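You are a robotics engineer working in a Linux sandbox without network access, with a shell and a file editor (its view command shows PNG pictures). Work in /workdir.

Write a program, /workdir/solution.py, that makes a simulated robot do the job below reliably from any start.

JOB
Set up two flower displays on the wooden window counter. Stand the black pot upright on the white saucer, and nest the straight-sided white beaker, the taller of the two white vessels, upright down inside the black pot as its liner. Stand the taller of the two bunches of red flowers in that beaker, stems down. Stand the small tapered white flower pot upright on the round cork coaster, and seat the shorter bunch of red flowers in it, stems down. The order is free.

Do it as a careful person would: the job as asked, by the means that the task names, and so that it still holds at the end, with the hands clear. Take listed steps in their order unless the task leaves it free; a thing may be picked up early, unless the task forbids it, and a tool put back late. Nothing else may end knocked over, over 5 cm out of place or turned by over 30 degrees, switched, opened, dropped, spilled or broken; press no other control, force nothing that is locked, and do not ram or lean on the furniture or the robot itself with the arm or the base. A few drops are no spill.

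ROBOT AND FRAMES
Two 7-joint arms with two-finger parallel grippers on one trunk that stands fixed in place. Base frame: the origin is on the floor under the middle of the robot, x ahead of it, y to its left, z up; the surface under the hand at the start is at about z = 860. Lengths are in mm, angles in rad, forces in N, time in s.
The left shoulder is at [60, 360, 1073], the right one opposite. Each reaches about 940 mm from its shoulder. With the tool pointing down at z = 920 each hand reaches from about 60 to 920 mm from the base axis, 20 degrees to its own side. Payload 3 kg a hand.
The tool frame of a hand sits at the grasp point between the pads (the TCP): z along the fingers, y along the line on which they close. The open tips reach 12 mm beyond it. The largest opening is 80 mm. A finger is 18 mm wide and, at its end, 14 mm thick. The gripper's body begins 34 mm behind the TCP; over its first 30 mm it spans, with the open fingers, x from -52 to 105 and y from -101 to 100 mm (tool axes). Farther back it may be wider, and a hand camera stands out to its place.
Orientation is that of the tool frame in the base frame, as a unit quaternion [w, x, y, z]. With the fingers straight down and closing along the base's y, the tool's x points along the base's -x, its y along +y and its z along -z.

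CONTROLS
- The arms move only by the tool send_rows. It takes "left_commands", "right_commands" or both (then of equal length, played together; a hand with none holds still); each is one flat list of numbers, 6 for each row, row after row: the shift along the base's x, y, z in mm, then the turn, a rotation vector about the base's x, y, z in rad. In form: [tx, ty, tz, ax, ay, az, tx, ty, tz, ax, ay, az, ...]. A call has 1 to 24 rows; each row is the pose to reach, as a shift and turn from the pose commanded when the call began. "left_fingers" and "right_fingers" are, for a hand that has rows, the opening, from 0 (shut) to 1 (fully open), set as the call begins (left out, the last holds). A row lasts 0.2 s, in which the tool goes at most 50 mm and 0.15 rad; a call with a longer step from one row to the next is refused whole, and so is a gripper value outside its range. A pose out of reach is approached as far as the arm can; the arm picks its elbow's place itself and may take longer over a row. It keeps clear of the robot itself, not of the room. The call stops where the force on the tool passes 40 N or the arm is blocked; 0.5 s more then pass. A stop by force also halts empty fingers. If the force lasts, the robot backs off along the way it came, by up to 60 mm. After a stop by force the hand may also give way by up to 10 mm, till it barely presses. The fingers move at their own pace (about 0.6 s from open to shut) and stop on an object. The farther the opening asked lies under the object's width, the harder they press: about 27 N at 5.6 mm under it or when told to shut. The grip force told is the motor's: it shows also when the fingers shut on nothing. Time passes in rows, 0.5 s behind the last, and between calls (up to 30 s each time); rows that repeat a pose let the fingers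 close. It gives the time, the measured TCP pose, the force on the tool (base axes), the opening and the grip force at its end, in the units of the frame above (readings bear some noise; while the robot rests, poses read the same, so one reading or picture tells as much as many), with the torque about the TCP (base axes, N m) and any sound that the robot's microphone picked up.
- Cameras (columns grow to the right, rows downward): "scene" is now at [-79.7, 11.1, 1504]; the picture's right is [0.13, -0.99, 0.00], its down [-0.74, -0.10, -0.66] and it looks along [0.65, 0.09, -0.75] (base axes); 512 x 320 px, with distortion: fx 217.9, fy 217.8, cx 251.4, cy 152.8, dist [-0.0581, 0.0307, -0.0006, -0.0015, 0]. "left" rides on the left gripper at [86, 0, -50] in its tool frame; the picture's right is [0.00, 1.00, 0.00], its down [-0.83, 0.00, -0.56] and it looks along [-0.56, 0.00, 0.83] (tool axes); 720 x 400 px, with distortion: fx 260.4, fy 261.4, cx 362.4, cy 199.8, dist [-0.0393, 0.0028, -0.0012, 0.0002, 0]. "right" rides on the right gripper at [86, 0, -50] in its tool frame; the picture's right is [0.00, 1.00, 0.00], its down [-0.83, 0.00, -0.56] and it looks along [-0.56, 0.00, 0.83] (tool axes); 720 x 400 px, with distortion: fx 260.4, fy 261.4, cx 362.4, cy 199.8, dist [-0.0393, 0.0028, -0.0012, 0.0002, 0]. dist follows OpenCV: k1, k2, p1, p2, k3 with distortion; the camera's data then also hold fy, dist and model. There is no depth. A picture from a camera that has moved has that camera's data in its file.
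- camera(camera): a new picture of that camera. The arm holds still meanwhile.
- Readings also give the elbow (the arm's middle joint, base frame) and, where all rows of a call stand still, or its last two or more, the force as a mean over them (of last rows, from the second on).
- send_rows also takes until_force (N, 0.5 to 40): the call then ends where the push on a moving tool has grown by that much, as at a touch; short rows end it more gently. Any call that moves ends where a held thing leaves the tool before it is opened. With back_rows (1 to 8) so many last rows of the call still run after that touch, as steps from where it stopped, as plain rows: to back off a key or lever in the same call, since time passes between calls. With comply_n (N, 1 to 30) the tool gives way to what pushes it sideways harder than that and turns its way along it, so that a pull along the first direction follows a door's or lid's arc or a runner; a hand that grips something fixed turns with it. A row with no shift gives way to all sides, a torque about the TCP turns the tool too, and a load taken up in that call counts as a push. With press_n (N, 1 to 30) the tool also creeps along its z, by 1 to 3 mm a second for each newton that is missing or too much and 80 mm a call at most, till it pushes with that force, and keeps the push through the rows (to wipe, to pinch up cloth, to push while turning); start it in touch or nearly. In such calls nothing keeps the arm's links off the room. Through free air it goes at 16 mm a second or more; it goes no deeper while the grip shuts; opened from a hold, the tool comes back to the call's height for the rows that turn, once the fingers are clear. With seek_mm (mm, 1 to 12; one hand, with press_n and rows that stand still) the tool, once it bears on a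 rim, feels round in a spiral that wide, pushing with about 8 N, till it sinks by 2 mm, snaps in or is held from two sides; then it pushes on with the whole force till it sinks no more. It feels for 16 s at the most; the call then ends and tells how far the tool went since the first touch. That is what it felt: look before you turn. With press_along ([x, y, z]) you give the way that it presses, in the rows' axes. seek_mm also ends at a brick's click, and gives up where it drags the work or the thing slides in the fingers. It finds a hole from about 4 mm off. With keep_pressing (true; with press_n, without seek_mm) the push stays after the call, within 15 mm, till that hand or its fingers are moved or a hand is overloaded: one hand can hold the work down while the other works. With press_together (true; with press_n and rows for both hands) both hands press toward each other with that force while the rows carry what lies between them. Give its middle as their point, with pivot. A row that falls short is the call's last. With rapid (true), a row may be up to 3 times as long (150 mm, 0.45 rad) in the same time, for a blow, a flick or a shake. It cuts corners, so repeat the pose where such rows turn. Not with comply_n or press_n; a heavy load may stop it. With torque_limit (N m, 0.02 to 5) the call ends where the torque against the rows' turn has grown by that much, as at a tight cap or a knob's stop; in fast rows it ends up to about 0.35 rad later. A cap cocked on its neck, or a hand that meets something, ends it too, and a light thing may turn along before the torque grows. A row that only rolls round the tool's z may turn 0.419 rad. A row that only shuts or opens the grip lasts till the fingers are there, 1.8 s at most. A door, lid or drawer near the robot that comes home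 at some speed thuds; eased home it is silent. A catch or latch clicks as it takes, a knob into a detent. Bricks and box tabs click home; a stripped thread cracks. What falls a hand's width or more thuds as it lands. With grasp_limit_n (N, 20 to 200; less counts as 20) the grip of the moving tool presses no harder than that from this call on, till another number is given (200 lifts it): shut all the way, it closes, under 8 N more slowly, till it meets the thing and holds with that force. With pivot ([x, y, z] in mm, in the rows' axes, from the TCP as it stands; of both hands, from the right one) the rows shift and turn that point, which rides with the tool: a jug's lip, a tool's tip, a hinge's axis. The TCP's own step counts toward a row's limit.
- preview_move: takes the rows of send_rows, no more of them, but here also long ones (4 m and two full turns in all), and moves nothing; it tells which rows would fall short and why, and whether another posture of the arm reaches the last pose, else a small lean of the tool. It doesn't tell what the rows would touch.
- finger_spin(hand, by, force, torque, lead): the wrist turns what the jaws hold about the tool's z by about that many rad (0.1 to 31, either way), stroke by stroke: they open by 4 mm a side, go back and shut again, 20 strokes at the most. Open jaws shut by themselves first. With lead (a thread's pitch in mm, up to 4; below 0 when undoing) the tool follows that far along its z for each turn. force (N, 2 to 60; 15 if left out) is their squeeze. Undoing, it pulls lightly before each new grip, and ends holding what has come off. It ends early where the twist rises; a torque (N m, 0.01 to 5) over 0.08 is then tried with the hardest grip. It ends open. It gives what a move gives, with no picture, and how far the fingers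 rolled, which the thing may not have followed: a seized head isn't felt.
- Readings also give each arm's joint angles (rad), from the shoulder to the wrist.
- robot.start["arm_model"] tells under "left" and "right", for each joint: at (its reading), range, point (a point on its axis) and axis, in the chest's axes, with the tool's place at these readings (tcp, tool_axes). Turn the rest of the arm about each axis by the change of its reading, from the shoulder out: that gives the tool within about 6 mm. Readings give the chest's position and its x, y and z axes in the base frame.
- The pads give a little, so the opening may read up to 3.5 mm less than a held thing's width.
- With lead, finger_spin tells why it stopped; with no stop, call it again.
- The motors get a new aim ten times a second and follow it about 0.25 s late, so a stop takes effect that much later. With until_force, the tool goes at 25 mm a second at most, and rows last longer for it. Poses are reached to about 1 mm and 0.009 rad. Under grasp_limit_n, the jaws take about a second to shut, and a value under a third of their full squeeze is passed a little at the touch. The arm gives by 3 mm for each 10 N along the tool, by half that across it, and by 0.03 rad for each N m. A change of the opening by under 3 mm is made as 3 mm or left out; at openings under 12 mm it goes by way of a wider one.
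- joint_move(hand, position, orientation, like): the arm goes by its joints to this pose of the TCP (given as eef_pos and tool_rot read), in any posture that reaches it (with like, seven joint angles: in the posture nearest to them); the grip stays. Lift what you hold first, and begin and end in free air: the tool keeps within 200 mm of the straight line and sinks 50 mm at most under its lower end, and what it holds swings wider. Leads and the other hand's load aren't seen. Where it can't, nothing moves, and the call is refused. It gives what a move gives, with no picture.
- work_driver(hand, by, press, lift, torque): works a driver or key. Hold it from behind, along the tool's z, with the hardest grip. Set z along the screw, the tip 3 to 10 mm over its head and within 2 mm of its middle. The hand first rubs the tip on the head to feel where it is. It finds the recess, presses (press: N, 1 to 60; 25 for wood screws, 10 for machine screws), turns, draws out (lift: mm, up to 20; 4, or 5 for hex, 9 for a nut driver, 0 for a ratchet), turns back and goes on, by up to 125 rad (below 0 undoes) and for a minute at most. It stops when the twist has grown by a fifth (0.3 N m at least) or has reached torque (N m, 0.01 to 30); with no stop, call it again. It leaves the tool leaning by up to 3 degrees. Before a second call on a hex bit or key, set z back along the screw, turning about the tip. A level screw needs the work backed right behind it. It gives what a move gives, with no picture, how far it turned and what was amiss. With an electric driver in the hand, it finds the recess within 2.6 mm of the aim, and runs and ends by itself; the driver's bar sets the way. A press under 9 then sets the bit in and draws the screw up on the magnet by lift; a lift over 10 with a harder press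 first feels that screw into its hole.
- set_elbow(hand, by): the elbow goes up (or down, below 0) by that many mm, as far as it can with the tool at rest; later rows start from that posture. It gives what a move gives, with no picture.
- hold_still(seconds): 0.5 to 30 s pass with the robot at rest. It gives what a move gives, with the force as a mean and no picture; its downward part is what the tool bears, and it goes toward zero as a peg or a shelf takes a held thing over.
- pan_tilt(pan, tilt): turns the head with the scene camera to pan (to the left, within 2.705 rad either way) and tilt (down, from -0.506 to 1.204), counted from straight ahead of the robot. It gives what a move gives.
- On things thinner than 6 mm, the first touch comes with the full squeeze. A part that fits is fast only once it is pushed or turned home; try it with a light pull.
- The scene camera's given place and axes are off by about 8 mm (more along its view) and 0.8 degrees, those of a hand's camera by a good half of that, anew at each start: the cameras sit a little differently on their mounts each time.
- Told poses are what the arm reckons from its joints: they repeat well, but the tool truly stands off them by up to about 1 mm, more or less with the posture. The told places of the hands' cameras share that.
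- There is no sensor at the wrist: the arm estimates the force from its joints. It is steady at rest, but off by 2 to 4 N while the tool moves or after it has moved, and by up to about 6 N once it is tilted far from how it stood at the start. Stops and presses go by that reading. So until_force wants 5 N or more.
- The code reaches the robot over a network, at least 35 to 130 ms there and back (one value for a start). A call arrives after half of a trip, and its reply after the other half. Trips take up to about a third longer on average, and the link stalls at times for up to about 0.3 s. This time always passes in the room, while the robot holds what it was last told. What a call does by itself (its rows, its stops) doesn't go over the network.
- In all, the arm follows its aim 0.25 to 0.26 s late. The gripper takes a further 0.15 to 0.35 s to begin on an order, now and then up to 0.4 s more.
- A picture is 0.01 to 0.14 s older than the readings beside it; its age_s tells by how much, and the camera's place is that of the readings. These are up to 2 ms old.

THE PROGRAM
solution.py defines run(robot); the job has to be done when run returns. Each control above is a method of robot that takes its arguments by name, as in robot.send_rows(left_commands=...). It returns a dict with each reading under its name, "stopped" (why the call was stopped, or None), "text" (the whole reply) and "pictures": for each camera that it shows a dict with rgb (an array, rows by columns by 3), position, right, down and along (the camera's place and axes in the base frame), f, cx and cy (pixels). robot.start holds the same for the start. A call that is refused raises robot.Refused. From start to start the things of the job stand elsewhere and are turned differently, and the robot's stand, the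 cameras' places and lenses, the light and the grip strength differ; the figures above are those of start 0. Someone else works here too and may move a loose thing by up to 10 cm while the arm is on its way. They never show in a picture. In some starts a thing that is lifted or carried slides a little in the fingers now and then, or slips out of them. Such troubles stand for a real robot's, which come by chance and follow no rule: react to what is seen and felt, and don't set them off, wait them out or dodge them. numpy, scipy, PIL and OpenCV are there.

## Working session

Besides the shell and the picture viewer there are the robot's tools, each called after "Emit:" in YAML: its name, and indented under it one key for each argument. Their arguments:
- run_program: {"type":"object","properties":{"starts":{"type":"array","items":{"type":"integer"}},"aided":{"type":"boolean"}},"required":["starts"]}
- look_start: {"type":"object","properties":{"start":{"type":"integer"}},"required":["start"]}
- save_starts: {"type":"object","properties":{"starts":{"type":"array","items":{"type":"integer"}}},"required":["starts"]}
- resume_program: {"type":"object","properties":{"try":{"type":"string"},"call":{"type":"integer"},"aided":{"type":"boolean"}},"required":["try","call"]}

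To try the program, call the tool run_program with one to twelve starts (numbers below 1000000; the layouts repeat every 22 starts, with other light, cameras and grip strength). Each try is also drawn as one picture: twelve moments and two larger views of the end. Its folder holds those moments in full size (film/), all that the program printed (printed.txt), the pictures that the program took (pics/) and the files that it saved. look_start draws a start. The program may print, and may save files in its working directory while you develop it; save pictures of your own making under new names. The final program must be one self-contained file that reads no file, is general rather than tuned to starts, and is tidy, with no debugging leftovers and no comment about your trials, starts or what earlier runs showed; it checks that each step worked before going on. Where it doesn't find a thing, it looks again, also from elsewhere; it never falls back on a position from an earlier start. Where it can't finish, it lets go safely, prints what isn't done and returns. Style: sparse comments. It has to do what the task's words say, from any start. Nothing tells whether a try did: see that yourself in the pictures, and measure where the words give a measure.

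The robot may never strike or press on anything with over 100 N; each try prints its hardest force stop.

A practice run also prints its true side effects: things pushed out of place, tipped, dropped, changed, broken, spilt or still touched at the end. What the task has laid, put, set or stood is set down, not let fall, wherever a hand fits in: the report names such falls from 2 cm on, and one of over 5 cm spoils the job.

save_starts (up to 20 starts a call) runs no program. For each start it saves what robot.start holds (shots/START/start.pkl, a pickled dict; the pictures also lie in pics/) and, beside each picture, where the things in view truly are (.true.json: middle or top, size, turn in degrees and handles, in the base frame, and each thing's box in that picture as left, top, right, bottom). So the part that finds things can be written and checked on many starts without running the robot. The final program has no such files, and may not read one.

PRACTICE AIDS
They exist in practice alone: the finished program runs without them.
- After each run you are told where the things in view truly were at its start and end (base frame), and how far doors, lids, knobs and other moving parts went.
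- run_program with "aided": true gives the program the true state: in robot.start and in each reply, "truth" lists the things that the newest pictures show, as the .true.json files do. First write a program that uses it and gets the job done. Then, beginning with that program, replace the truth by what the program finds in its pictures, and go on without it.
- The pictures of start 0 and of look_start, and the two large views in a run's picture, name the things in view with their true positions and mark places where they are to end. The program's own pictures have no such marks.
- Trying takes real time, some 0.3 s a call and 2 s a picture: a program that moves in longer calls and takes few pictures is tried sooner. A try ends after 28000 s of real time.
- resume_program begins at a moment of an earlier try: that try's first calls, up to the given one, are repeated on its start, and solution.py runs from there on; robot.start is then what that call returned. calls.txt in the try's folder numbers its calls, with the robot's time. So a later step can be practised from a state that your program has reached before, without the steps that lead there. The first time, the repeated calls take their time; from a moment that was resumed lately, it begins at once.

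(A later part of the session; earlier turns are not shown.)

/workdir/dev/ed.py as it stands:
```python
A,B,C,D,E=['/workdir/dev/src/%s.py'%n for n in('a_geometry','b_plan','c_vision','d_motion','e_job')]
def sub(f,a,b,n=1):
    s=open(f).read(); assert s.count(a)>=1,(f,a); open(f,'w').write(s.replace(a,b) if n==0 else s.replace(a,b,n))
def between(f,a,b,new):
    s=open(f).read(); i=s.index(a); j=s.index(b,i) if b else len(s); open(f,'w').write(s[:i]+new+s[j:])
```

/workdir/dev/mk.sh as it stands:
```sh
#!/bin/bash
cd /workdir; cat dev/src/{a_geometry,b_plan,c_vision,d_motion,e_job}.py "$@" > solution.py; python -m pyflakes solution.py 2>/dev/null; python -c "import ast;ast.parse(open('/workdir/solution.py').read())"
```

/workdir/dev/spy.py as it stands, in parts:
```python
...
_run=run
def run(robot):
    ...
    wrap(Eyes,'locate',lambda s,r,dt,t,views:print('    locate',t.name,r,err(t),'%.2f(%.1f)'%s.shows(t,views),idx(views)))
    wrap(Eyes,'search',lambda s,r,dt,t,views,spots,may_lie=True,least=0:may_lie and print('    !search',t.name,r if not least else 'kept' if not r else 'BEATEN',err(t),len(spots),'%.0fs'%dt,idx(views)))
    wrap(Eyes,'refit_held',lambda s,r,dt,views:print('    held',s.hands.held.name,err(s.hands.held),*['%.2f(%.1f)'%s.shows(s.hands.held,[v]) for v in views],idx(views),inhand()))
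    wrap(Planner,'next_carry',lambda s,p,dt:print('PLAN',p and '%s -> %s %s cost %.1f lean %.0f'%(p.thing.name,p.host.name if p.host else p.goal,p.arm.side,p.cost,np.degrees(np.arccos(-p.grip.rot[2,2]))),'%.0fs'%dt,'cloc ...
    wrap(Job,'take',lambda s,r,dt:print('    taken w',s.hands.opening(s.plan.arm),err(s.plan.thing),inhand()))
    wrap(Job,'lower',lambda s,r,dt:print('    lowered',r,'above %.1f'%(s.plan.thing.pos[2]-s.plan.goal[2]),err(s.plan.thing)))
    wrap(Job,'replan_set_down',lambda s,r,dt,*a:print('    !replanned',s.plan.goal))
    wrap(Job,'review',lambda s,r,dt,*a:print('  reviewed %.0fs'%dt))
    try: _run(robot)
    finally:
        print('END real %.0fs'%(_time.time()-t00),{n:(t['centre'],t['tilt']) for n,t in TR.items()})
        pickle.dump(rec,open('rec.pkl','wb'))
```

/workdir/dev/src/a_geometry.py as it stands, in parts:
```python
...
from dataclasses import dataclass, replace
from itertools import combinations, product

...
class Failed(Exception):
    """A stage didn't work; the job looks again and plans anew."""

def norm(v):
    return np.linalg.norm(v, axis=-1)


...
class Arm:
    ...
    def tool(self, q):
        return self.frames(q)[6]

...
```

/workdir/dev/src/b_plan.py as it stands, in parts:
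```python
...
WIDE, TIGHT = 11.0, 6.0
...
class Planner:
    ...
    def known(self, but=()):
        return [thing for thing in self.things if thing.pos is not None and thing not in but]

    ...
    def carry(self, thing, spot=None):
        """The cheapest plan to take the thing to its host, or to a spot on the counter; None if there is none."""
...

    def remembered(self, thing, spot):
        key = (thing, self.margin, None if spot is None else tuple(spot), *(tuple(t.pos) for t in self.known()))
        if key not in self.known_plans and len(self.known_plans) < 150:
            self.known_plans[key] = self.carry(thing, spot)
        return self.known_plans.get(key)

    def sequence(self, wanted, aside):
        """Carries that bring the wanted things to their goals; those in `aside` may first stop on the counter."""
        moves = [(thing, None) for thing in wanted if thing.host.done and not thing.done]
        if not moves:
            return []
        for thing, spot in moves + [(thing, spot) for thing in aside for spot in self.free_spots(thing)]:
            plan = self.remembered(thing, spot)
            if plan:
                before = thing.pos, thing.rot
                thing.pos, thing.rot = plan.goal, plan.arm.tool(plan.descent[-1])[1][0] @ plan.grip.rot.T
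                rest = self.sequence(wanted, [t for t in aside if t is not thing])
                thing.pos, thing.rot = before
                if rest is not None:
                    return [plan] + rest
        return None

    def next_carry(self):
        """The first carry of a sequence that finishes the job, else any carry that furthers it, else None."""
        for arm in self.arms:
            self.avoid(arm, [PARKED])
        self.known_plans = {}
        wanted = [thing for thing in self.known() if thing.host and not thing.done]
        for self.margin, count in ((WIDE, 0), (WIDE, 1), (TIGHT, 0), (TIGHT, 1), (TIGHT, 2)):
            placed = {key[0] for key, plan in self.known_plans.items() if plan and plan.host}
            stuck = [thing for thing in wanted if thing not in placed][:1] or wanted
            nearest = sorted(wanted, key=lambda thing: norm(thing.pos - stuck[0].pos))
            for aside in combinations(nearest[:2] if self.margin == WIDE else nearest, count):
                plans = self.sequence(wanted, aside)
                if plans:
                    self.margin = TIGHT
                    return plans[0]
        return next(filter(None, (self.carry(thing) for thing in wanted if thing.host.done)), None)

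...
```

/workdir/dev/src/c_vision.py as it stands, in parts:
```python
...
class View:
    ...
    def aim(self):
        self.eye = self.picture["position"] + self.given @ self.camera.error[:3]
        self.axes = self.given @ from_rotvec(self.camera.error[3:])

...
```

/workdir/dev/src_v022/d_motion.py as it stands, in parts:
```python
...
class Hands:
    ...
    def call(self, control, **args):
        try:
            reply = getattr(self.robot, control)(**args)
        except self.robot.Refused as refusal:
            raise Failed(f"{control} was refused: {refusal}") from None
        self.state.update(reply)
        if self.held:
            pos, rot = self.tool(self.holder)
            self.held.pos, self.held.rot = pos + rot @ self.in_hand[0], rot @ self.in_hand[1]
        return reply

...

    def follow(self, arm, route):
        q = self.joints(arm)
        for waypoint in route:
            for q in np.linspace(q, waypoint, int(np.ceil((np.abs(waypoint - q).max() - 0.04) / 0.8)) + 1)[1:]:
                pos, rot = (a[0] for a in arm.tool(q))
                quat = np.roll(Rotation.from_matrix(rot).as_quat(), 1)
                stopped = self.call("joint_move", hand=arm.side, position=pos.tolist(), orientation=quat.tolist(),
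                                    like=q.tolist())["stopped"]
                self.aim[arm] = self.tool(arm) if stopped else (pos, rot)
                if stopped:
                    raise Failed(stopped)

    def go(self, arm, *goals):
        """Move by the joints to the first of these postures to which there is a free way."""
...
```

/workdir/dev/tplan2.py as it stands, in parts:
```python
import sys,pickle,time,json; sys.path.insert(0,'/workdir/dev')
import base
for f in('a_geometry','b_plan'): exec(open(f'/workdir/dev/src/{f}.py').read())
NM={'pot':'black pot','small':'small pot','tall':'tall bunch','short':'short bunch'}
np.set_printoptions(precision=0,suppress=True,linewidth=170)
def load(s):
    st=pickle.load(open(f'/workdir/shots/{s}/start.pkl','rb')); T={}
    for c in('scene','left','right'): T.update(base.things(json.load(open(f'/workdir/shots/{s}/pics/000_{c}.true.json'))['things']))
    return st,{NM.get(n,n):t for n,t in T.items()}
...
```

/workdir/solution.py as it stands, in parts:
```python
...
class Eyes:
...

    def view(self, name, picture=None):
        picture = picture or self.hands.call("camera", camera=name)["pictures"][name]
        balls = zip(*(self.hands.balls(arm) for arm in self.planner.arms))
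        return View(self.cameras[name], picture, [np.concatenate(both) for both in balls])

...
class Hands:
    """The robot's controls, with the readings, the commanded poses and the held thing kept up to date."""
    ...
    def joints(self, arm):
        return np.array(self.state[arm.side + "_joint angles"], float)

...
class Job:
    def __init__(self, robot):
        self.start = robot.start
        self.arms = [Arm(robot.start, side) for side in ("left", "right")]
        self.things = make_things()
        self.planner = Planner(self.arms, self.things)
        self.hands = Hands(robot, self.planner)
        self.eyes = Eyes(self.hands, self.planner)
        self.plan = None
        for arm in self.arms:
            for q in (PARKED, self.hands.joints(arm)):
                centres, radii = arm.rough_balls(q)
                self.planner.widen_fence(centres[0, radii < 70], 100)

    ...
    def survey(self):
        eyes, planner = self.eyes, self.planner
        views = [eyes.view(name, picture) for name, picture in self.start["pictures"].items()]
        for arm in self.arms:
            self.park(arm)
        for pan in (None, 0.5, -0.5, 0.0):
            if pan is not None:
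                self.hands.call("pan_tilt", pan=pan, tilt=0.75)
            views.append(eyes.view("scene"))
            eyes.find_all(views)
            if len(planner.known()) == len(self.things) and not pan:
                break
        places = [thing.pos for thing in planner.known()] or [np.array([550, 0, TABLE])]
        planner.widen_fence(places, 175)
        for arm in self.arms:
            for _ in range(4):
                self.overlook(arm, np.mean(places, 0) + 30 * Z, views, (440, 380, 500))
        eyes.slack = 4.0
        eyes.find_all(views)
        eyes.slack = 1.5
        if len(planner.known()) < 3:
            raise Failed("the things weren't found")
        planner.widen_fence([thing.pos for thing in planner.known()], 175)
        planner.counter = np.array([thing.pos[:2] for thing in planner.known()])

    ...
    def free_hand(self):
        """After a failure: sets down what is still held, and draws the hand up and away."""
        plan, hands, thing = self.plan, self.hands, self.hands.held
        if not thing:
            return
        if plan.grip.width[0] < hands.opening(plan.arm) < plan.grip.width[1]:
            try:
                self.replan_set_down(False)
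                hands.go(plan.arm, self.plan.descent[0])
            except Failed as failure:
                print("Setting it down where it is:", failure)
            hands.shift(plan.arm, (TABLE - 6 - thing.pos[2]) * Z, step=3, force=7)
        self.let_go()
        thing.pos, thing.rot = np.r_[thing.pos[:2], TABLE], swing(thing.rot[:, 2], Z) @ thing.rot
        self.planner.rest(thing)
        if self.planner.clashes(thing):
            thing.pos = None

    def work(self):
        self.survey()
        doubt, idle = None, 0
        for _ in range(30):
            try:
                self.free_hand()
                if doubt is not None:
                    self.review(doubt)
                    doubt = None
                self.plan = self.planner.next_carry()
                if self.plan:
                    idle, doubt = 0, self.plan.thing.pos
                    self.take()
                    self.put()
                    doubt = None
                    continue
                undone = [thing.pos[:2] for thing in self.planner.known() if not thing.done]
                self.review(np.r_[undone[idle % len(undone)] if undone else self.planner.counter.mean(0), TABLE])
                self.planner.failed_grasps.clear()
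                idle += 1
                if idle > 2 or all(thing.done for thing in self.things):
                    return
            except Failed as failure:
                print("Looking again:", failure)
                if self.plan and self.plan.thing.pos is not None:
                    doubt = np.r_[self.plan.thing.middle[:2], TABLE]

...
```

```bash
cd /workdir && cp solution.py dev/solution_024.py && cp -r dev/src dev/src_v024 && python - <<'E'
s=open('/workdir/dev/spy.py').read()
s=s.replace("    try: _run(robot)\n","""    _call=Hands.call
    def call(s,c,**k):
        try: return _call(s,c,**k)
        except Failed as e:
            print('   !!REFUSED',e,k,[s.joints(a).round(3).tolist() for a in s.planner.arms],s.held and s.held.name); raise
    Hands.call=call
    try: _run(robot)
""")
open('/workdir/dev/spy.py','w').write(s)
E
dev/mk.sh dev/spy.py; grep -l 'refused' runs/*/log.txt runs/*/printed.txt 2>/dev/null
```

```text
runs/006_start0/printed.txt
runs/013_start2/printed.txt
runs/015_start2/printed.txt
runs/024_start131/printed.txt
```

Emit:
run_program:
  starts: [131]
  aided: true

```text
start 131: the program ran to its end; ended at 318 s after 222 calls; force stops 0; side effects: none; picture: runs/025_start131/film.png
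truly, at the start (base frame, mm): flower pot middle [511.0, 73.0, 903.0], turned -150.0 degrees; saucer middle [733.0, -184.0, 870.0], turned 78.0 degrees; beaker middle [662.0, 178.0, 895.0], turned -36.0 degrees; flowers yellow pot top [511.0, 73.0, 865.0], turned -150.0 degrees; bunch of flowers middle [970.0, -205.0, 945.0], turned -161.0 degrees; shelf cup top [662.0, 178.0, 864.0], turned -36.0 degrees; flower pot middle [714.0, -313.0, 888.0], turned -89.0 degrees; coaster middle [550.0, -250.0, 863.0], turned 177.0 degrees; bunch of flowers middle [838.0, 72.0, 910.0], turned -92.0 degrees; flowers red pot top [714.0, -313.0, 865.0], turned -89.0 degrees
truly, at the end (base frame, mm): flower pot middle [737.0, -183.0, 909.0], turned -180.0 degrees; saucer middle [733.0, -184.0, 870.0], turned 78.0 degrees; beaker middle [737.0, -183.0, 906.0], turned -68.0 degrees; bunch of flowers middle [740.0, -178.0, 960.0], turned 53.0 degrees; flower pot middle [551.0, -248.0, 894.0], turned -73.0 degrees; coaster middle [550.0, -250.0, 863.0], turned 177.0 degrees; bunch of flowers middle [550.0, -250.0, 920.0], turned -133.0 degrees; flowers red pot top [551.0, -248.0, 871.0], turned -73.0 degrees
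```

```bash
cd /workdir && grep -n -B14 -A14 'REFUSED' runs/025_start131/log.txt | cut -c1-700; grep -h -B3 -A2 refused runs/013_start2/printed.txt runs/015_start2/printed.txt | cut -c1-300
```

```text
57-    taken w 67.3 [ 0.7 -4.4 -0.4] lean 1/0 yaw 4 inhand [13.6 -0.1 15.8]
58-    !search small pot kept [-2.4 -4.  -0.4] lean 0/0 2025 0s [46, 47]
59-    locate small pot True [-2.4 -4.  -0.4] lean 0/0 0.49(1.7) [46, 47]
60-    held short bunch [-1.2 -2.8 -0.4] lean 0/0 yaw 4 0.84(0.7) 0.30(0.6) [46, 47] inhand [12.9 -0.3 15.3]
61-    !search small pot kept [-2.4 -4.1 -0.4] lean 0/0 2025 0s [48, 49]
62-    locate small pot True [-2.4 -4.1 -0.4] lean 0/0 0.51(1.7) [48, 49]
63-    held short bunch [-1.8 -3.1 -0.3] lean 1/0 yaw 4 0.84(0.7) 0.37(0.6) [48, 49] inhand [13.4  0.5 15. ]
64-    lowered True above 0.9 [-1.2 -3.5  0.4] lean 1/0 yaw 4
65-    locate short bunch True [-0.6 -2.8  0.2] lean 1/0 yaw 10 0.90(1.0) [50, 51]
66-PLAN tall bunch -> beaker right cost 3.4 lean 83 0s clock 209.5
67-    locate tall bunch True [ 4.6 -1.7 -1. ] lean 0/0 yaw -4 0.97(0.6) [52]
68-    locate tall bunch True [ 4.9 -1.5 -1. ] lean 0/0 yaw -3 0.92(0.6) [53]
69-    held tall bunch [2.6 1.1 0.8] lean 1/0 yaw -4 1.00(0.1) [55] inhand [ 3.5 -0.4  2.3]
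70-    taken w 35.0 [2.6 1.1 0.8] lean 1/0 yaw -4 inhand [ 3.5 -0.4  2.3]
71:   !!REFUSED joint_move was refused: it found no way there; nothing moved {'hand': 'right', 'position': [818.4959803727711, -65.90008884000659, 1045.1627315258106], 'orientation': [0.10476490943075162, -0.10218738896895967, 0.9880677883302454, 0.0480010099044809], 'like': [0.522812478859529, 0.8459789355787626, -0.29700771777957735, 0.9484903943590155, 0.28850814362000565, 1.1513168210929337, 0.052513006171543086]} [[0.002, -0.852, 0.0, 2.049, -0.002, 1.899, -0.002], [0.339, 0.918, -0.188, 0.852, 0.977, 0.871, 0.754]] tall bunch
72-Looking again: joint_move was refused: it found no way there; nothing moved
73-    !replanned [531.4   8.6 860. ]
74-   !!MOVED tall bunch [531.0, 12.0, 945.0] [531.0, 26.0, 945.0] tilt 0 send_rows 253.1
75-    locate saucer True [ 3.3  1.1 -0. ] lean 0/0 0.98(1.1) [56, 57, 58]
76-    locate coaster True [ 2.5 -2.3 -0.3] lean 0/0 0.91(0.5) [56, 57, 58]
77-    locate small pot None [-2.4 -4.1 -0.4] lean 0/0 0.00(0.0) [56, 57, 58]
78-    !search black pot kept [ 2.8 -0.2 -0.5] lean 0/0 2025 1s [56, 57, 58]
79-    locate black pot True [ 2.8 -0.2 -0.5] lean 0/0 0.61(1.3) [56, 57, 58]
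80-    !search black pot kept [ 2.8 -0.2 -0.5] lean 0/0 13395 1s [56, 57, 58]
81-    locate beaker True [1.9 0.9 0.3] lean 0/0 0.96(1.3) [56, 57, 58]
82-    locate short bunch None [-0.6 -2.8  0.2] lean 1/0 yaw 10 0.00(0.0) [56, 57, 58]
83-    locate tall bunch True [ 3.2 -2.9 -1. ] lean 0/0 yaw -12 0.93(0.6) [56, 57, 58]
84-  reviewed 14s
85-PLAN tall bunch -> beaker right cost 1.0 lean 83 0s clock 260.1
           ~~~~~~~~~~~~^^
Refused: it found no way there; nothing moved
--
           ~~~~~~~~~~~~^^
Refused: it found no way there; nothing moved
```

```bash
cd /workdir && awk '$2>228&&$2<250' runs/025_start131/calls.txt; cat > dev/probe.py <<'E'


def run(robot):
    import pickle
    st=pickle.load(open('/workdir/shots/0/start.pkl','rb'))
    st=dict(st); st['chest position']=robot.start['chest position']
    arm=Arm(st,'right'); np.set_printoptions(precision=3,suppress=True)
    q0=np.array(robot.start['right_joint angles']); print(q0)
    q1=np.array([0.522812478859529, 0.8459789355787626, -0.29700771777957735, 0.9484903943590155, 0.28850814362000565, 1.1513168210929337, 0.052513006171543086])
    for f in np.linspace(0,1,9): print(f,arm.tool(q0+f*(q1-q0))[0][0],arm.tool(q0+f*(q1-q0))[1][0][:,2])
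    for f in (1,.25,.5,.75,1):
        q=q0+f*(q1-q0)
        pos, rot = (a[0] for a in arm.tool(q))
        quat = np.roll(Rotation.from_matrix(rot).as_quat(), 1)
        try:
            r=robot.joint_move(hand='right', position=pos.tolist(), orientation=quat.tolist(), like=q.tolist()); print(f,'ok',r['right_joint angles'],q)
        except robot.Refused as e: print(f,e)
E
dev/mk.sh dev/probe.py
```

```text
160 230.8 s send_rows
161 230.8 s camera
162 232.2 s send_rows
163 233.9 s send_rows
164 234.0 s camera
165 235.6 s joint_move
166 237.8 s joint_move
167 240.7 s joint_move
168 242.5 s joint_move
169 244.1 s joint_move
170 245.1 s joint_move
171 248.8 s send_rows
```

Emit:
resume_program:
  try: "025_start131"
  call: 166

```text
start 131: the program ran to its end; ended at 242 s after 5 calls; force stops 0; side effects: flowers red is still touched; picture: runs/026_start131/film.png
truly, at the start (base frame, mm): flower pot middle [511.0, 73.0, 903.0], turned -150.0 degrees; saucer middle [733.0, -184.0, 870.0], turned 78.0 degrees; beaker middle [662.0, 178.0, 895.0], turned -36.0 degrees; flowers yellow pot top [511.0, 73.0, 865.0], turned -150.0 degrees; bunch of flowers middle [970.0, -205.0, 945.0], turned -161.0 degrees; shelf cup top [662.0, 178.0, 864.0], turned -36.0 degrees; flower pot middle [714.0, -313.0, 888.0], turned -89.0 degrees; coaster middle [550.0, -250.0, 863.0], turned 177.0 degrees; bunch of flowers middle [838.0, 72.0, 910.0], turned -92.0 degrees; flowers red pot top [714.0, -313.0, 865.0], turned -89.0 degrees
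truly, at the end (base frame, mm): flower pot middle [737.0, -183.0, 909.0], turned -180.0 degrees; saucer middle [733.0, -184.0, 870.0], turned 78.0 degrees; beaker middle [737.0, -183.0, 906.0], turned -68.0 degrees; flowers yellow pot top [737.0, -183.0, 871.0], turned -180.0 degrees; bunch of flowers middle [816.0, -67.0, 1042.0], turned -91.0 degrees; shelf cup top [737.0, -183.0, 875.0], turned -68.0 degrees; flower pot middle [551.0, -248.0, 894.0], turned -73.0 degrees; coaster middle [550.0, -250.0, 863.0], turned 177.0 degrees; bunch of flowers middle [550.0, -250.0, 920.0], turned -133.0 degrees; flowers red pot top [551.0, -248.0, 871.0], turned -73.0 degrees
[ 0.339  0.918 -0.188  0.852  0.977  0.871  0.754]
0.0 [ 897.056  -77.268 1103.284] [ 0.416  0.655 -0.63 ]
0.125 [ 886.391  -68.87  1094.101] [ 0.377  0.615 -0.693]
0.25 [ 875.762  -62.57  1085.016] [ 0.341  0.565 -0.751]
0.375 [ 865.283  -58.358 1076.261] [ 0.307  0.507 -0.805]
0.5 [ 855.064  -56.189 1068.062] [ 0.278  0.441 -0.853]
0.625 [ 845.201  -55.983 1060.645] [ 0.252  0.368 -0.895]
0.75 [ 835.776  -57.63  1054.224] [ 0.229  0.289 -0.93 ]
0.875 [ 826.857  -60.991 1049.002] [ 0.211  0.204 -0.956]
1.0 [ 818.496  -65.9   1045.163] [ 0.197  0.116 -0.973]
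1 it found no way there; nothing moved
0.25 ok [0.394, 0.897, -0.234, 0.883, 0.827, 0.941, 0.569] [ 0.385  0.9   -0.215  0.876  0.805  0.941  0.579]
0.5 ok [0.45, 0.887, -0.281, 0.897, 0.661, 1.021, 0.396] [ 0.431  0.882 -0.243  0.9    0.633  1.011  0.403]
0.75 ok [0.469, 0.859, -0.251, 0.934, 0.443, 1.072, 0.234] [ 0.477  0.864 -0.27   0.924  0.461  1.081  0.228]
1 ok [0.52, 0.845, -0.291, 0.949, 0.284, 1.152, 0.058] [ 0.523  0.846 -0.297  0.948  0.289  1.151  0.053]
```

```bash
cd /workdir/dev && export OMP_NUM_THREADS=1 && (python tplan.py $(seq 0 21) > plan_old.txt 2>&1; true) && python - <<'E'
from ed import *
sub(A,'''def norm(v):''','''class Refusal(Failed):
    """The robot refused a call; nothing moved."""


def norm(v):''')
sub(D,'raise Failed(f"{control} was refused','raise Refusal(f"{control} was refused')
between(D,'    def follow(self, arm, route):','    def go(','''    def take_posture(self, arm, q):
        pos, rot = (a[0] for a in arm.tool(q))
        quat = np.roll(Rotation.from_matrix(rot).as_quat(), 1)
        stopped = self.call("joint_move", hand=arm.side, position=pos.tolist(), orientation=quat.tolist(),
                            like=q.tolist())["stopped"]
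        self.aim[arm] = self.tool(arm) if stopped else (pos, rot)
        if stopped:
            raise Failed(stopped)

    def follow(self, arm, route):
        q = self.joints(arm)
        for waypoint in route:
            for q in np.linspace(q, waypoint, int(np.ceil((np.abs(waypoint - q).max() - 0.04) / 0.8)) + 1)[1:]:
                try:
                    self.take_posture(arm, q)
                except Refusal:
                    for between in np.linspace(self.joints(arm), q, 5)[1:]:
                        self.take_posture(arm, between)

''')
between(B,'    def remembered(','    def sequence(','''    def remembered(self, thing, spot):
        key = (thing, tuple(thing.pos), None if spot is None else tuple(spot), self.margin,
               *(tuple(t.pos) for t in self.known()))
        if key not in self.known_plans and len(self.known_plans) < 400:
            self.known_plans[key] = self.carry(thing, spot)
        return self.known_plans.get(key)

    def is_stuck(self, thing):
        """Whether planning has tried, and always failed, to take the thing from its place straight to its host."""
        plans = [plan for key, plan in self.known_plans.items() if key[:3] == (thing, tuple(thing.pos), None)]
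        return bool(plans) and not any(plans)

    def detours(self, wanted):
        """Sets of things that may stop on the counter on their way: none, the stuck ones, then their neighbours."""
        tried, stuck = None, []
        while stuck != tried:
            yield stuck
            tried, stuck = stuck, [thing for thing in wanted if self.is_stuck(thing)]
        others = sorted((t for t in wanted if t not in stuck), key=lambda t: norm(t.pos - (stuck or wanted)[-1].pos))
        for thing in others[:1] if self.margin == WIDE else others:
            yield stuck[:-1] + [thing]
            if self.margin == TIGHT:
                yield stuck + [thing]

''')
between(B,'        for self.margin, count in','                plans = self.sequence(wanted, aside)','''        for self.margin in (WIDE, TIGHT):
            for aside in self.detours(wanted):
''')
sub(A,'from itertools import combinations, product','from itertools import product')
sub('/workdir/dev/tplan2.py','import base\n','import base\nfrom itertools import combinations\n')
E
(python tplan.py $(seq 0 21) > plan_new.txt 2>&1 &) ; python tplan2.py 39 40; sleep 45; diff <(sed 's/ [0-9]*s\/[0-9]*//g' plan_old.txt) <(sed 's/ [0-9]*s\/[0-9]*//g' plan_new.txt); grep '\*' plan_old.txt plan_new.txt
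```

```text
22 {'black pot': np.float64(707.9237247048583), 'saucer': np.float64(866.5806367557493), 'beaker': np.float64(893.6777942860615), 'tall bunch': np.float64(935.1203131148419), 'small pot': np.float64(897.597905523403), 'coaster': np.float64(580.2732115133354), 'short bunch': np.float64(920.6915878838038)}
39 small r c0 r111 25s | short l c3 r131 16s | beake* l c1 r111 8s | tall * r c3 r212 1s | black r c0 r131 0s | beake r c0 r121 0s | tall  r c1 r232 0s
10,22d9
< 9 small r c0.8 l0 r111 | black r c0.1 l8 r121 | beake r c0.3 l0 r121 | short l c0.4 l14 r131 | tall  r c1.6 l83 r222
< 10 small r c0.3 l0 r121 | black l c0.1 l8 r131 | beake l c0.1 l0 r131 | short l c3.1 l46 r121 | tall  l c0.9 l83 r121
< 11 small r c0.4 l0 r131 | black r c0.2 l8 r111 | beake l c0.1 l0 r121 | short l c1.5 l14 r121 | tall  r c1.4 l83 r222
< 12 small r c0.3 l0 r111 | short l c1.1 l14 r131 | tall * r c1.8 l83 r222 | black r c0.4 l19 r131 | beake r c0.3 l0 r131 | tall  r c1.2 l83 r232
< 13 small r c0.8 l17 r111 | black r c0.1 l8 r131 | beake r c0.1 l0 r131 | short r c1.0 l14 r111 | tall  r c1.5 l83 r212
< 14 small r c0.4 l0 r111 | black l c0.3 l8 r111 | beake l c0.1 l0 r121 | short l c1.9 l37 r131 | tall  r c1.4 l83 r221
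< 15 small r c0.3 l0 r111 | short l c1.5 l29 r121 | tall * r c2.1 l83 r222 | black r c0.2 l8 r131 | beake r c0.9 l14 r131 | tall  l c1.0 l83 r131
< 16 small r c0.3 l17 r111 | black r c0.2 l8 r121 | beake r c0.3 l0 r121 | short l c0.8 l29 r111 | tall  r c1.0 l83 r222
< 17 small r c0.4 l0 r111 | short l c3.5 l29 r131 | tall * r c1.7 l83 r222 | black r c0.1 l8 r131 | beake l c2.6 l34 r131 | tall  r c0.8 l83 r222
< 18 small r c0.3 l0 r121 | black r c0.7 l8 r111 | short l c3.1 l37 r121 | beake* r c0.2 l0 r111 | beake r c2.0 l26 r131 | tall  r c1.6 l83 r332
< 19 small r c0.8 l0 r121 | black r c0.1 l8 r111 | beake r c0.0 l0 r131 | short r c3.8 l46 r121 | tall  r c1.1 l83 r222
< 20 small r c1.6 l17 r111 | black r c0.1 l8 r121 | beake r c0.2 l0 r121 | short l c0.2 l0 r121 | tall  r c2.1 l83 r222
< 21 small r c0.2 l0 r111 | short l c1.1 l29 r121 | tall * r c2.5 l83 r222 | black r c0.1 l8 r121 | beake r c0.4 l14 r121 | tall  l c1.0 l83 r221
plan_old.txt:3 small r c1.2 l0 r111 8s/32 | short l c3.0 l46 r131 4s/26 | tall * r c1.5 l83 r222 2s/14 | black r c0.3 l8 r131 0s/3 | beake r c0.1 l0 r131 0s/2 | tall  r c0.9 l83 r232 0s/1
plan_old.txt:4 small r c0.4 l17 r111 10s/31 | short r c1.7 l29 r111 4s/25 | tall * r c2.3 l83 r212 2s/13 | black r c0.2 l8 r131 0s/3 | beake r c0.1 l0 r131 0s/2 | tall  r c0.9 l83 r222 0s/1
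plan_old.txt:7 small r c0.2 l0 r111 8s/31 | short l c1.9 l37 r131 6s/25 | tall * r c1.7 l83 r222 3s/13 | black l c0.1 l8 r121 1s/3 | beake l c0.4 l0 r121 1s/2 | tall  l c0.7 l83 r131 0s/1
plan_old.txt:12 small r c0.3 l0 r111 3s/31 | short l c1.1 l14 r131 2s/25 | tall * r c1.8 l83 r222 2s/13 | black r c0.4 l19 r131 0s/3 | beake r c0.3 l0 r131 0s/2 | tall  r c1.2 l83 r232 0s/1
plan_old.txt:15 small r c0.3 l0 r111 9s/31 | short l c1.5 l29 r121 6s/25 | tall * r c2.1 l83 r222 4s/13 | black r c0.2 l8 r131 1s/3 | beake r c0.9 l14 r131 1s/2 | tall  l c1.0 l83 r131 0s/1
plan_old.txt:17 small r c0.4 l0 r111 3s/27 | short l c3.5 l29 r131 2s/23 | tall * r c1.7 l83 r222 2s/16 | black r c0.1 l8 r131 0s/3 | beake l c2.6 l34 r131 0s/2 | tall  r c0.8 l83 r222 0s/1
plan_old.txt:18 small r c0.3 l0 r121 15s/17 | black r c0.7 l8 r111 12s/13 | short l c3.1 l37 r121 11s/10 | beake* r c0.2 l0 r111 9s/8 | beake r c2.0 l26 r131 1s/2 | tall  r c1.6 l83 r332 1s/1
plan_old.txt:21 small r c0.2 l0 r111 7s/34 | short l c1.1 l29 r121 5s/25 | tall * r c2.5 l83 r222 3s/13 | black r c0.1 l8 r121 1s/3 | beake r c0.4 l14 r121 1s/2 | tall  l c1.0 l83 r221 0s/1
plan_new.txt:3 small r c1.2 l0 r111 8s/32 | short l c3.0 l46 r131 3s/26 | tall * r c1.5 l83 r222 2s/14 | black r c0.3 l8 r131 0s/3 | beake r c0.1 l0 r131 0s/2 | tall  r c0.9 l83 r232 0s/1
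plan_new.txt:4 small r c0.4 l17 r111 10s/31 | short r c1.7 l29 r111 4s/25 | tall * r c2.3 l83 r212 2s/13 | black r c0.2 l8 r131 0s/3 | beake r c0.1 l0 r131 0s/2 | tall  r c0.9 l83 r222 0s/1
plan_new.txt:7 small r c0.2 l0 r111 9s/31 | short l c1.9 l37 r131 7s/25 | tall * r c1.7 l83 r222 3s/13 | black l c0.1 l8 r121 1s/3 | beake l c0.4 l0 r121 1s/2 | tall  l c0.7 l83 r131 0s/1
```

```bash
cd /workdir/dev && export OMP_NUM_THREADS=1 && (nohup python tplan2.py 120 260 > o1.txt 2>&1 &) ; sleep 150; diff <(sed 's/ [0-9]*s\/[0-9]*//g' plan_old.txt) <(sed 's/ [0-9]*s\/[0-9]*//g' plan_new.txt) && echo same; (nohup python tplan2.py 260 380 > o2.txt 2>&1 &); sleep 420; wc -l o1.txt o2.txt; grep -h 'STUCK\|X\|Error' o1.txt o2.txt | cut -c1-600
```

```text
same
  48 o1.txt
  29 o2.txt
  77 total
145 small r c1 r111 72s | black r c0 r121 48s | beake r c0 r131 19s | short r c0 r111 3s | STUCK ['tall bunch']{'saucer': array([ 560., -277.]), 'coaster': array([ 370., -106.]), 'small pot': array([ 336., -394.]), 'black pot': array([468.,  26.]), 'beaker': array([ 658., -114.]), 'short bunch': array([ 740., -232.]), 'tall bunch': array([ 984., -166.])}
```

```bash
cd /workdir/dev; sleep 570; wc -l o1.txt o2.txt; grep -h 'STUCK\|X\|Error' o1.txt o2.txt | cut -c1-600
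```

```text
   91 o1.txt
  114 o2.txt
  205 total
145 small r c1 r111 72s | black r c0 r121 48s | beake r c0 r131 19s | short r c0 r111 3s | STUCK ['tall bunch']{'saucer': array([ 560., -277.]), 'coaster': array([ 370., -106.]), 'small pot': array([ 336., -394.]), 'black pot': array([468.,  26.]), 'beaker': array([ 658., -114.]), 'short bunch': array([ 740., -232.]), 'tall bunch': array([ 984., -166.])}
301 small r c0 r111 48s | black r c0 r121 38s | beake l c1 r121 15s | short l c1 r131 1s | STUCK ['tall bunch']{'saucer': array([732., -97.]), 'coaster': array([ 458., -185.]), 'small pot': array([567., -75.]), 'black pot': array([360., 149.]), 'beaker': array([632., 217.]), 'short bunch': array([884., 123.]), 'tall bunch': array([951., -51.])}
```

```bash
cd /workdir; grep -h 'MOVED' runs/01[79]_*/log.txt runs/020_*/log.txt 2>/dev/null | grep -v 'tilt [1-9]' | python -c "
import sys,re,numpy as np
SH=np.array([[60,360],[60,-360]])
for l in sys.stdin:
    m=re.match(r'\s*!!MOVED (.*?) (\[.*?\]) (\[.*?\])',l); a,b=np.array(eval(m[2])),np.array(eval(m[3]))
    print(m[1],a,b,'reach %.0f -> %.0f'%tuple(np.linalg.norm(SH-p[:2],axis=1).min() for p in (a,b)))
" | sort; sleep 200;  wc -l dev/o1.txt dev/o2.txt; grep -h 'STUCK\|X\|Error' dev/o1.txt dev/o2.txt | cut -c1-600
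```

```text
beaker [ 583. -173.  895.] [ 627. -112.  895.] reach 555 -> 619
beaker [743. 201. 895.] [799. 182. 895.] reach 701 -> 760
black pot [464.  20. 903.] [500.  50. 903.] reach 528 -> 538
black pot [470.  -3. 921.] [464.  20. 903.] reach 544 -> 528
coaster [ 460. -189.  863.] [ 422. -198.  863.] reach 435 -> 397
small pot [ 650. -540.  888.] [ 703. -549.  888.] reach 617 -> 670
small pot [ 735. -257.  888.] [ 701. -300.  888.] reach 683 -> 644
  111 dev/o1.txt
  121 dev/o2.txt
  232 total
145 small r c1 r111 72s | black r c0 r121 48s | beake r c0 r131 19s | short r c0 r111 3s | STUCK ['tall bunch']{'saucer': array([ 560., -277.]), 'coaster': array([ 370., -106.]), 'small pot': array([ 336., -394.]), 'black pot': array([468.,  26.]), 'beaker': array([ 658., -114.]), 'short bunch': array([ 740., -232.]), 'tall bunch': array([ 984., -166.])}
301 small r c0 r111 48s | black r c0 r121 38s | beake l c1 r121 15s | short l c1 r131 1s | STUCK ['tall bunch']{'saucer': array([732., -97.]), 'coaster': array([ 458., -185.]), 'small pot': array([567., -75.]), 'black pot': array([360., 149.]), 'beaker': array([632., 217.]), 'short bunch': array([884., 123.]), 'tall bunch': array([951., -51.])}
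378 small r c0 r111 46s | black r c0 r121 20s | beake r c0 r121 7s | tall  r c2 r222 1s | STUCK ['short bunch']{'saucer': array([ 744., -193.]), 'coaster': array([ 400., -179.]), 'small pot': array([ 522., -317.]), 'black pot': array([367.,  62.]), 'beaker': array([554.,  50.]), 'short bunch': array([ 959., -129.]), 'tall bunch': array([ 957., -272.])}
```

```bash
cd /workdir/dev && pkill -f tplan2; python - <<'E'
from ed import *
sub(E,'''        self.start = robot.start
''','')
sub(E,'''        views = [eyes.view(name, picture) for name, picture in self.start["pictures"].items()]
''','''        views = [eyes.view(name) for name in eyes.cameras]
''')
sub(C,'''    def view(self, name, picture=None):
        picture = picture or self.hands.call(''','''    def view(self, name):
        picture = self.hands.call(''')
sub(E,'''        self.survey()
        doubt, idle = None, 0
        for _ in range(30):
            try:
                self.free_hand()
''','''        doubt, idle = None, 0
        for _ in range(30):
            try:
                if self.planner.counter is None:
                    self.survey()
                self.free_hand()
''')
sub(E,'''        eyes, planner = self.eyes, self.planner
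        views = [eyes.view''','''        eyes, planner = self.eyes, self.planner
        eyes.slack = 8.0
        views = [eyes.view''')
sub(E,'''    except Failed as failure:
        print("Giving up:", failure)
''','''    except Exception as error:
        print("Giving up:", repr(error))
''')
E
cd /workdir; dev/mk.sh; awk 'length>120{print FILENAME": "FNR": "length}' solution.py; diff dev/solution_024.py solution.py; python -c "
import pickle;print(list(pickle.load(open('shots/0/start.pkl','rb'))['pictures']))"
```

```text
8c8
< from itertools import combinations, product
---
> from itertools import product
24a25,28
> class Refusal(Failed):
>     """The robot refused a call; nothing moved."""
> 
> 
579,580c583,585
<         key = (thing, self.margin, None if spot is None else tuple(spot), *(tuple(t.pos) for t in self.known()))
<         if key not in self.known_plans and len(self.known_plans) < 150:
---
>         key = (thing, tuple(thing.pos), None if spot is None else tuple(spot), self.margin,
>                *(tuple(t.pos) for t in self.known()))
>         if key not in self.known_plans and len(self.known_plans) < 400:
583a589,605
>     def is_stuck(self, thing):
>         """Whether planning has tried, and always failed, to take the thing from its place straight to its host."""
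>         plans = [plan for key, plan in self.known_plans.items() if key[:3] == (thing, tuple(thing.pos), None)]
>         return bool(plans) and not any(plans)
> 
>     def detours(self, wanted):
>         """Sets of things that may stop on the counter on their way: none, the stuck ones, then their neighbours."""
>         tried, stuck = None, []
>         while stuck != tried:
>             yield stuck
>             tried, stuck = stuck, [thing for thing in wanted if self.is_stuck(thing)]
>         others = sorted((t for t in wanted if t not in stuck), key=lambda t: norm(t.pos - (stuck or wanted)[-1].pos))
>         for thing in others[:1] if self.margin == WIDE else others:
>             yield stuck[:-1] + [thing]
>             if self.margin == TIGHT:
>                 yield stuck + [thing]
> 
606,610c628,629
<         for self.margin, count in ((WIDE, 0), (WIDE, 1), (TIGHT, 0), (TIGHT, 1), (TIGHT, 2)):
<             placed = {key[0] for key, plan in self.known_plans.items() if plan and plan.host}
<             stuck = [thing for thing in wanted if thing not in placed][:1] or wanted
<             nearest = sorted(wanted, key=lambda thing: norm(thing.pos - stuck[0].pos))
<             for aside in combinations(nearest[:2] if self.margin == WIDE else nearest, count):
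---
>         for self.margin in (WIDE, TIGHT):
>             for aside in self.detours(wanted):
948,949c967,968
<     def view(self, name, picture=None):
<         picture = picture or self.hands.call("camera", camera=name)["pictures"][name]
---
>     def view(self, name):
>         picture = self.hands.call("camera", camera=name)["pictures"][name]
1101c1120
<             raise Failed(f"{control} was refused: {refusal}") from None
---
>             raise Refusal(f"{control} was refused: {refusal}") from None
1158a1178,1186
>     def take_posture(self, arm, q):
>         pos, rot = (a[0] for a in arm.tool(q))
>         quat = np.roll(Rotation.from_matrix(rot).as_quat(), 1)
>         stopped = self.call("joint_move", hand=arm.side, position=pos.tolist(), orientation=quat.tolist(),
>                             like=q.tolist())["stopped"]
>         self.aim[arm] = self.tool(arm) if stopped else (pos, rot)
>         if stopped:
>             raise Failed(stopped)
> 
1163,1169c1191,1195
<                 pos, rot = (a[0] for a in arm.tool(q))
<                 quat = np.roll(Rotation.from_matrix(rot).as_quat(), 1)
<                 stopped = self.call("joint_move", hand=arm.side, position=pos.tolist(), orientation=quat.tolist(),
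<                                     like=q.tolist())["stopped"]
<                 self.aim[arm] = self.tool(arm) if stopped else (pos, rot)
<                 if stopped:
<                     raise Failed(stopped)
---
>                 try:
>                     self.take_posture(arm, q)
>                 except Refusal:
>                     for between in np.linspace(self.joints(arm), q, 5)[1:]:
>                         self.take_posture(arm, between)
1187d1212
<         self.start = robot.start
1226c1251,1252
<         views = [eyes.view(name, picture) for name, picture in self.start["pictures"].items()]
---
>         eyes.slack = 8.0
>         views = [eyes.view(name) for name in eyes.cameras]
1473d1498
<         self.survey()
1476a1502,1503
>                 if self.planner.counter is None:
>                     self.survey()
1513,1514c1540,1541
<     except Failed as failure:
<         print("Giving up:", failure)
---
>     except Exception as error:
>         print("Giving up:", repr(error))
['scene', 'right', 'left']
```

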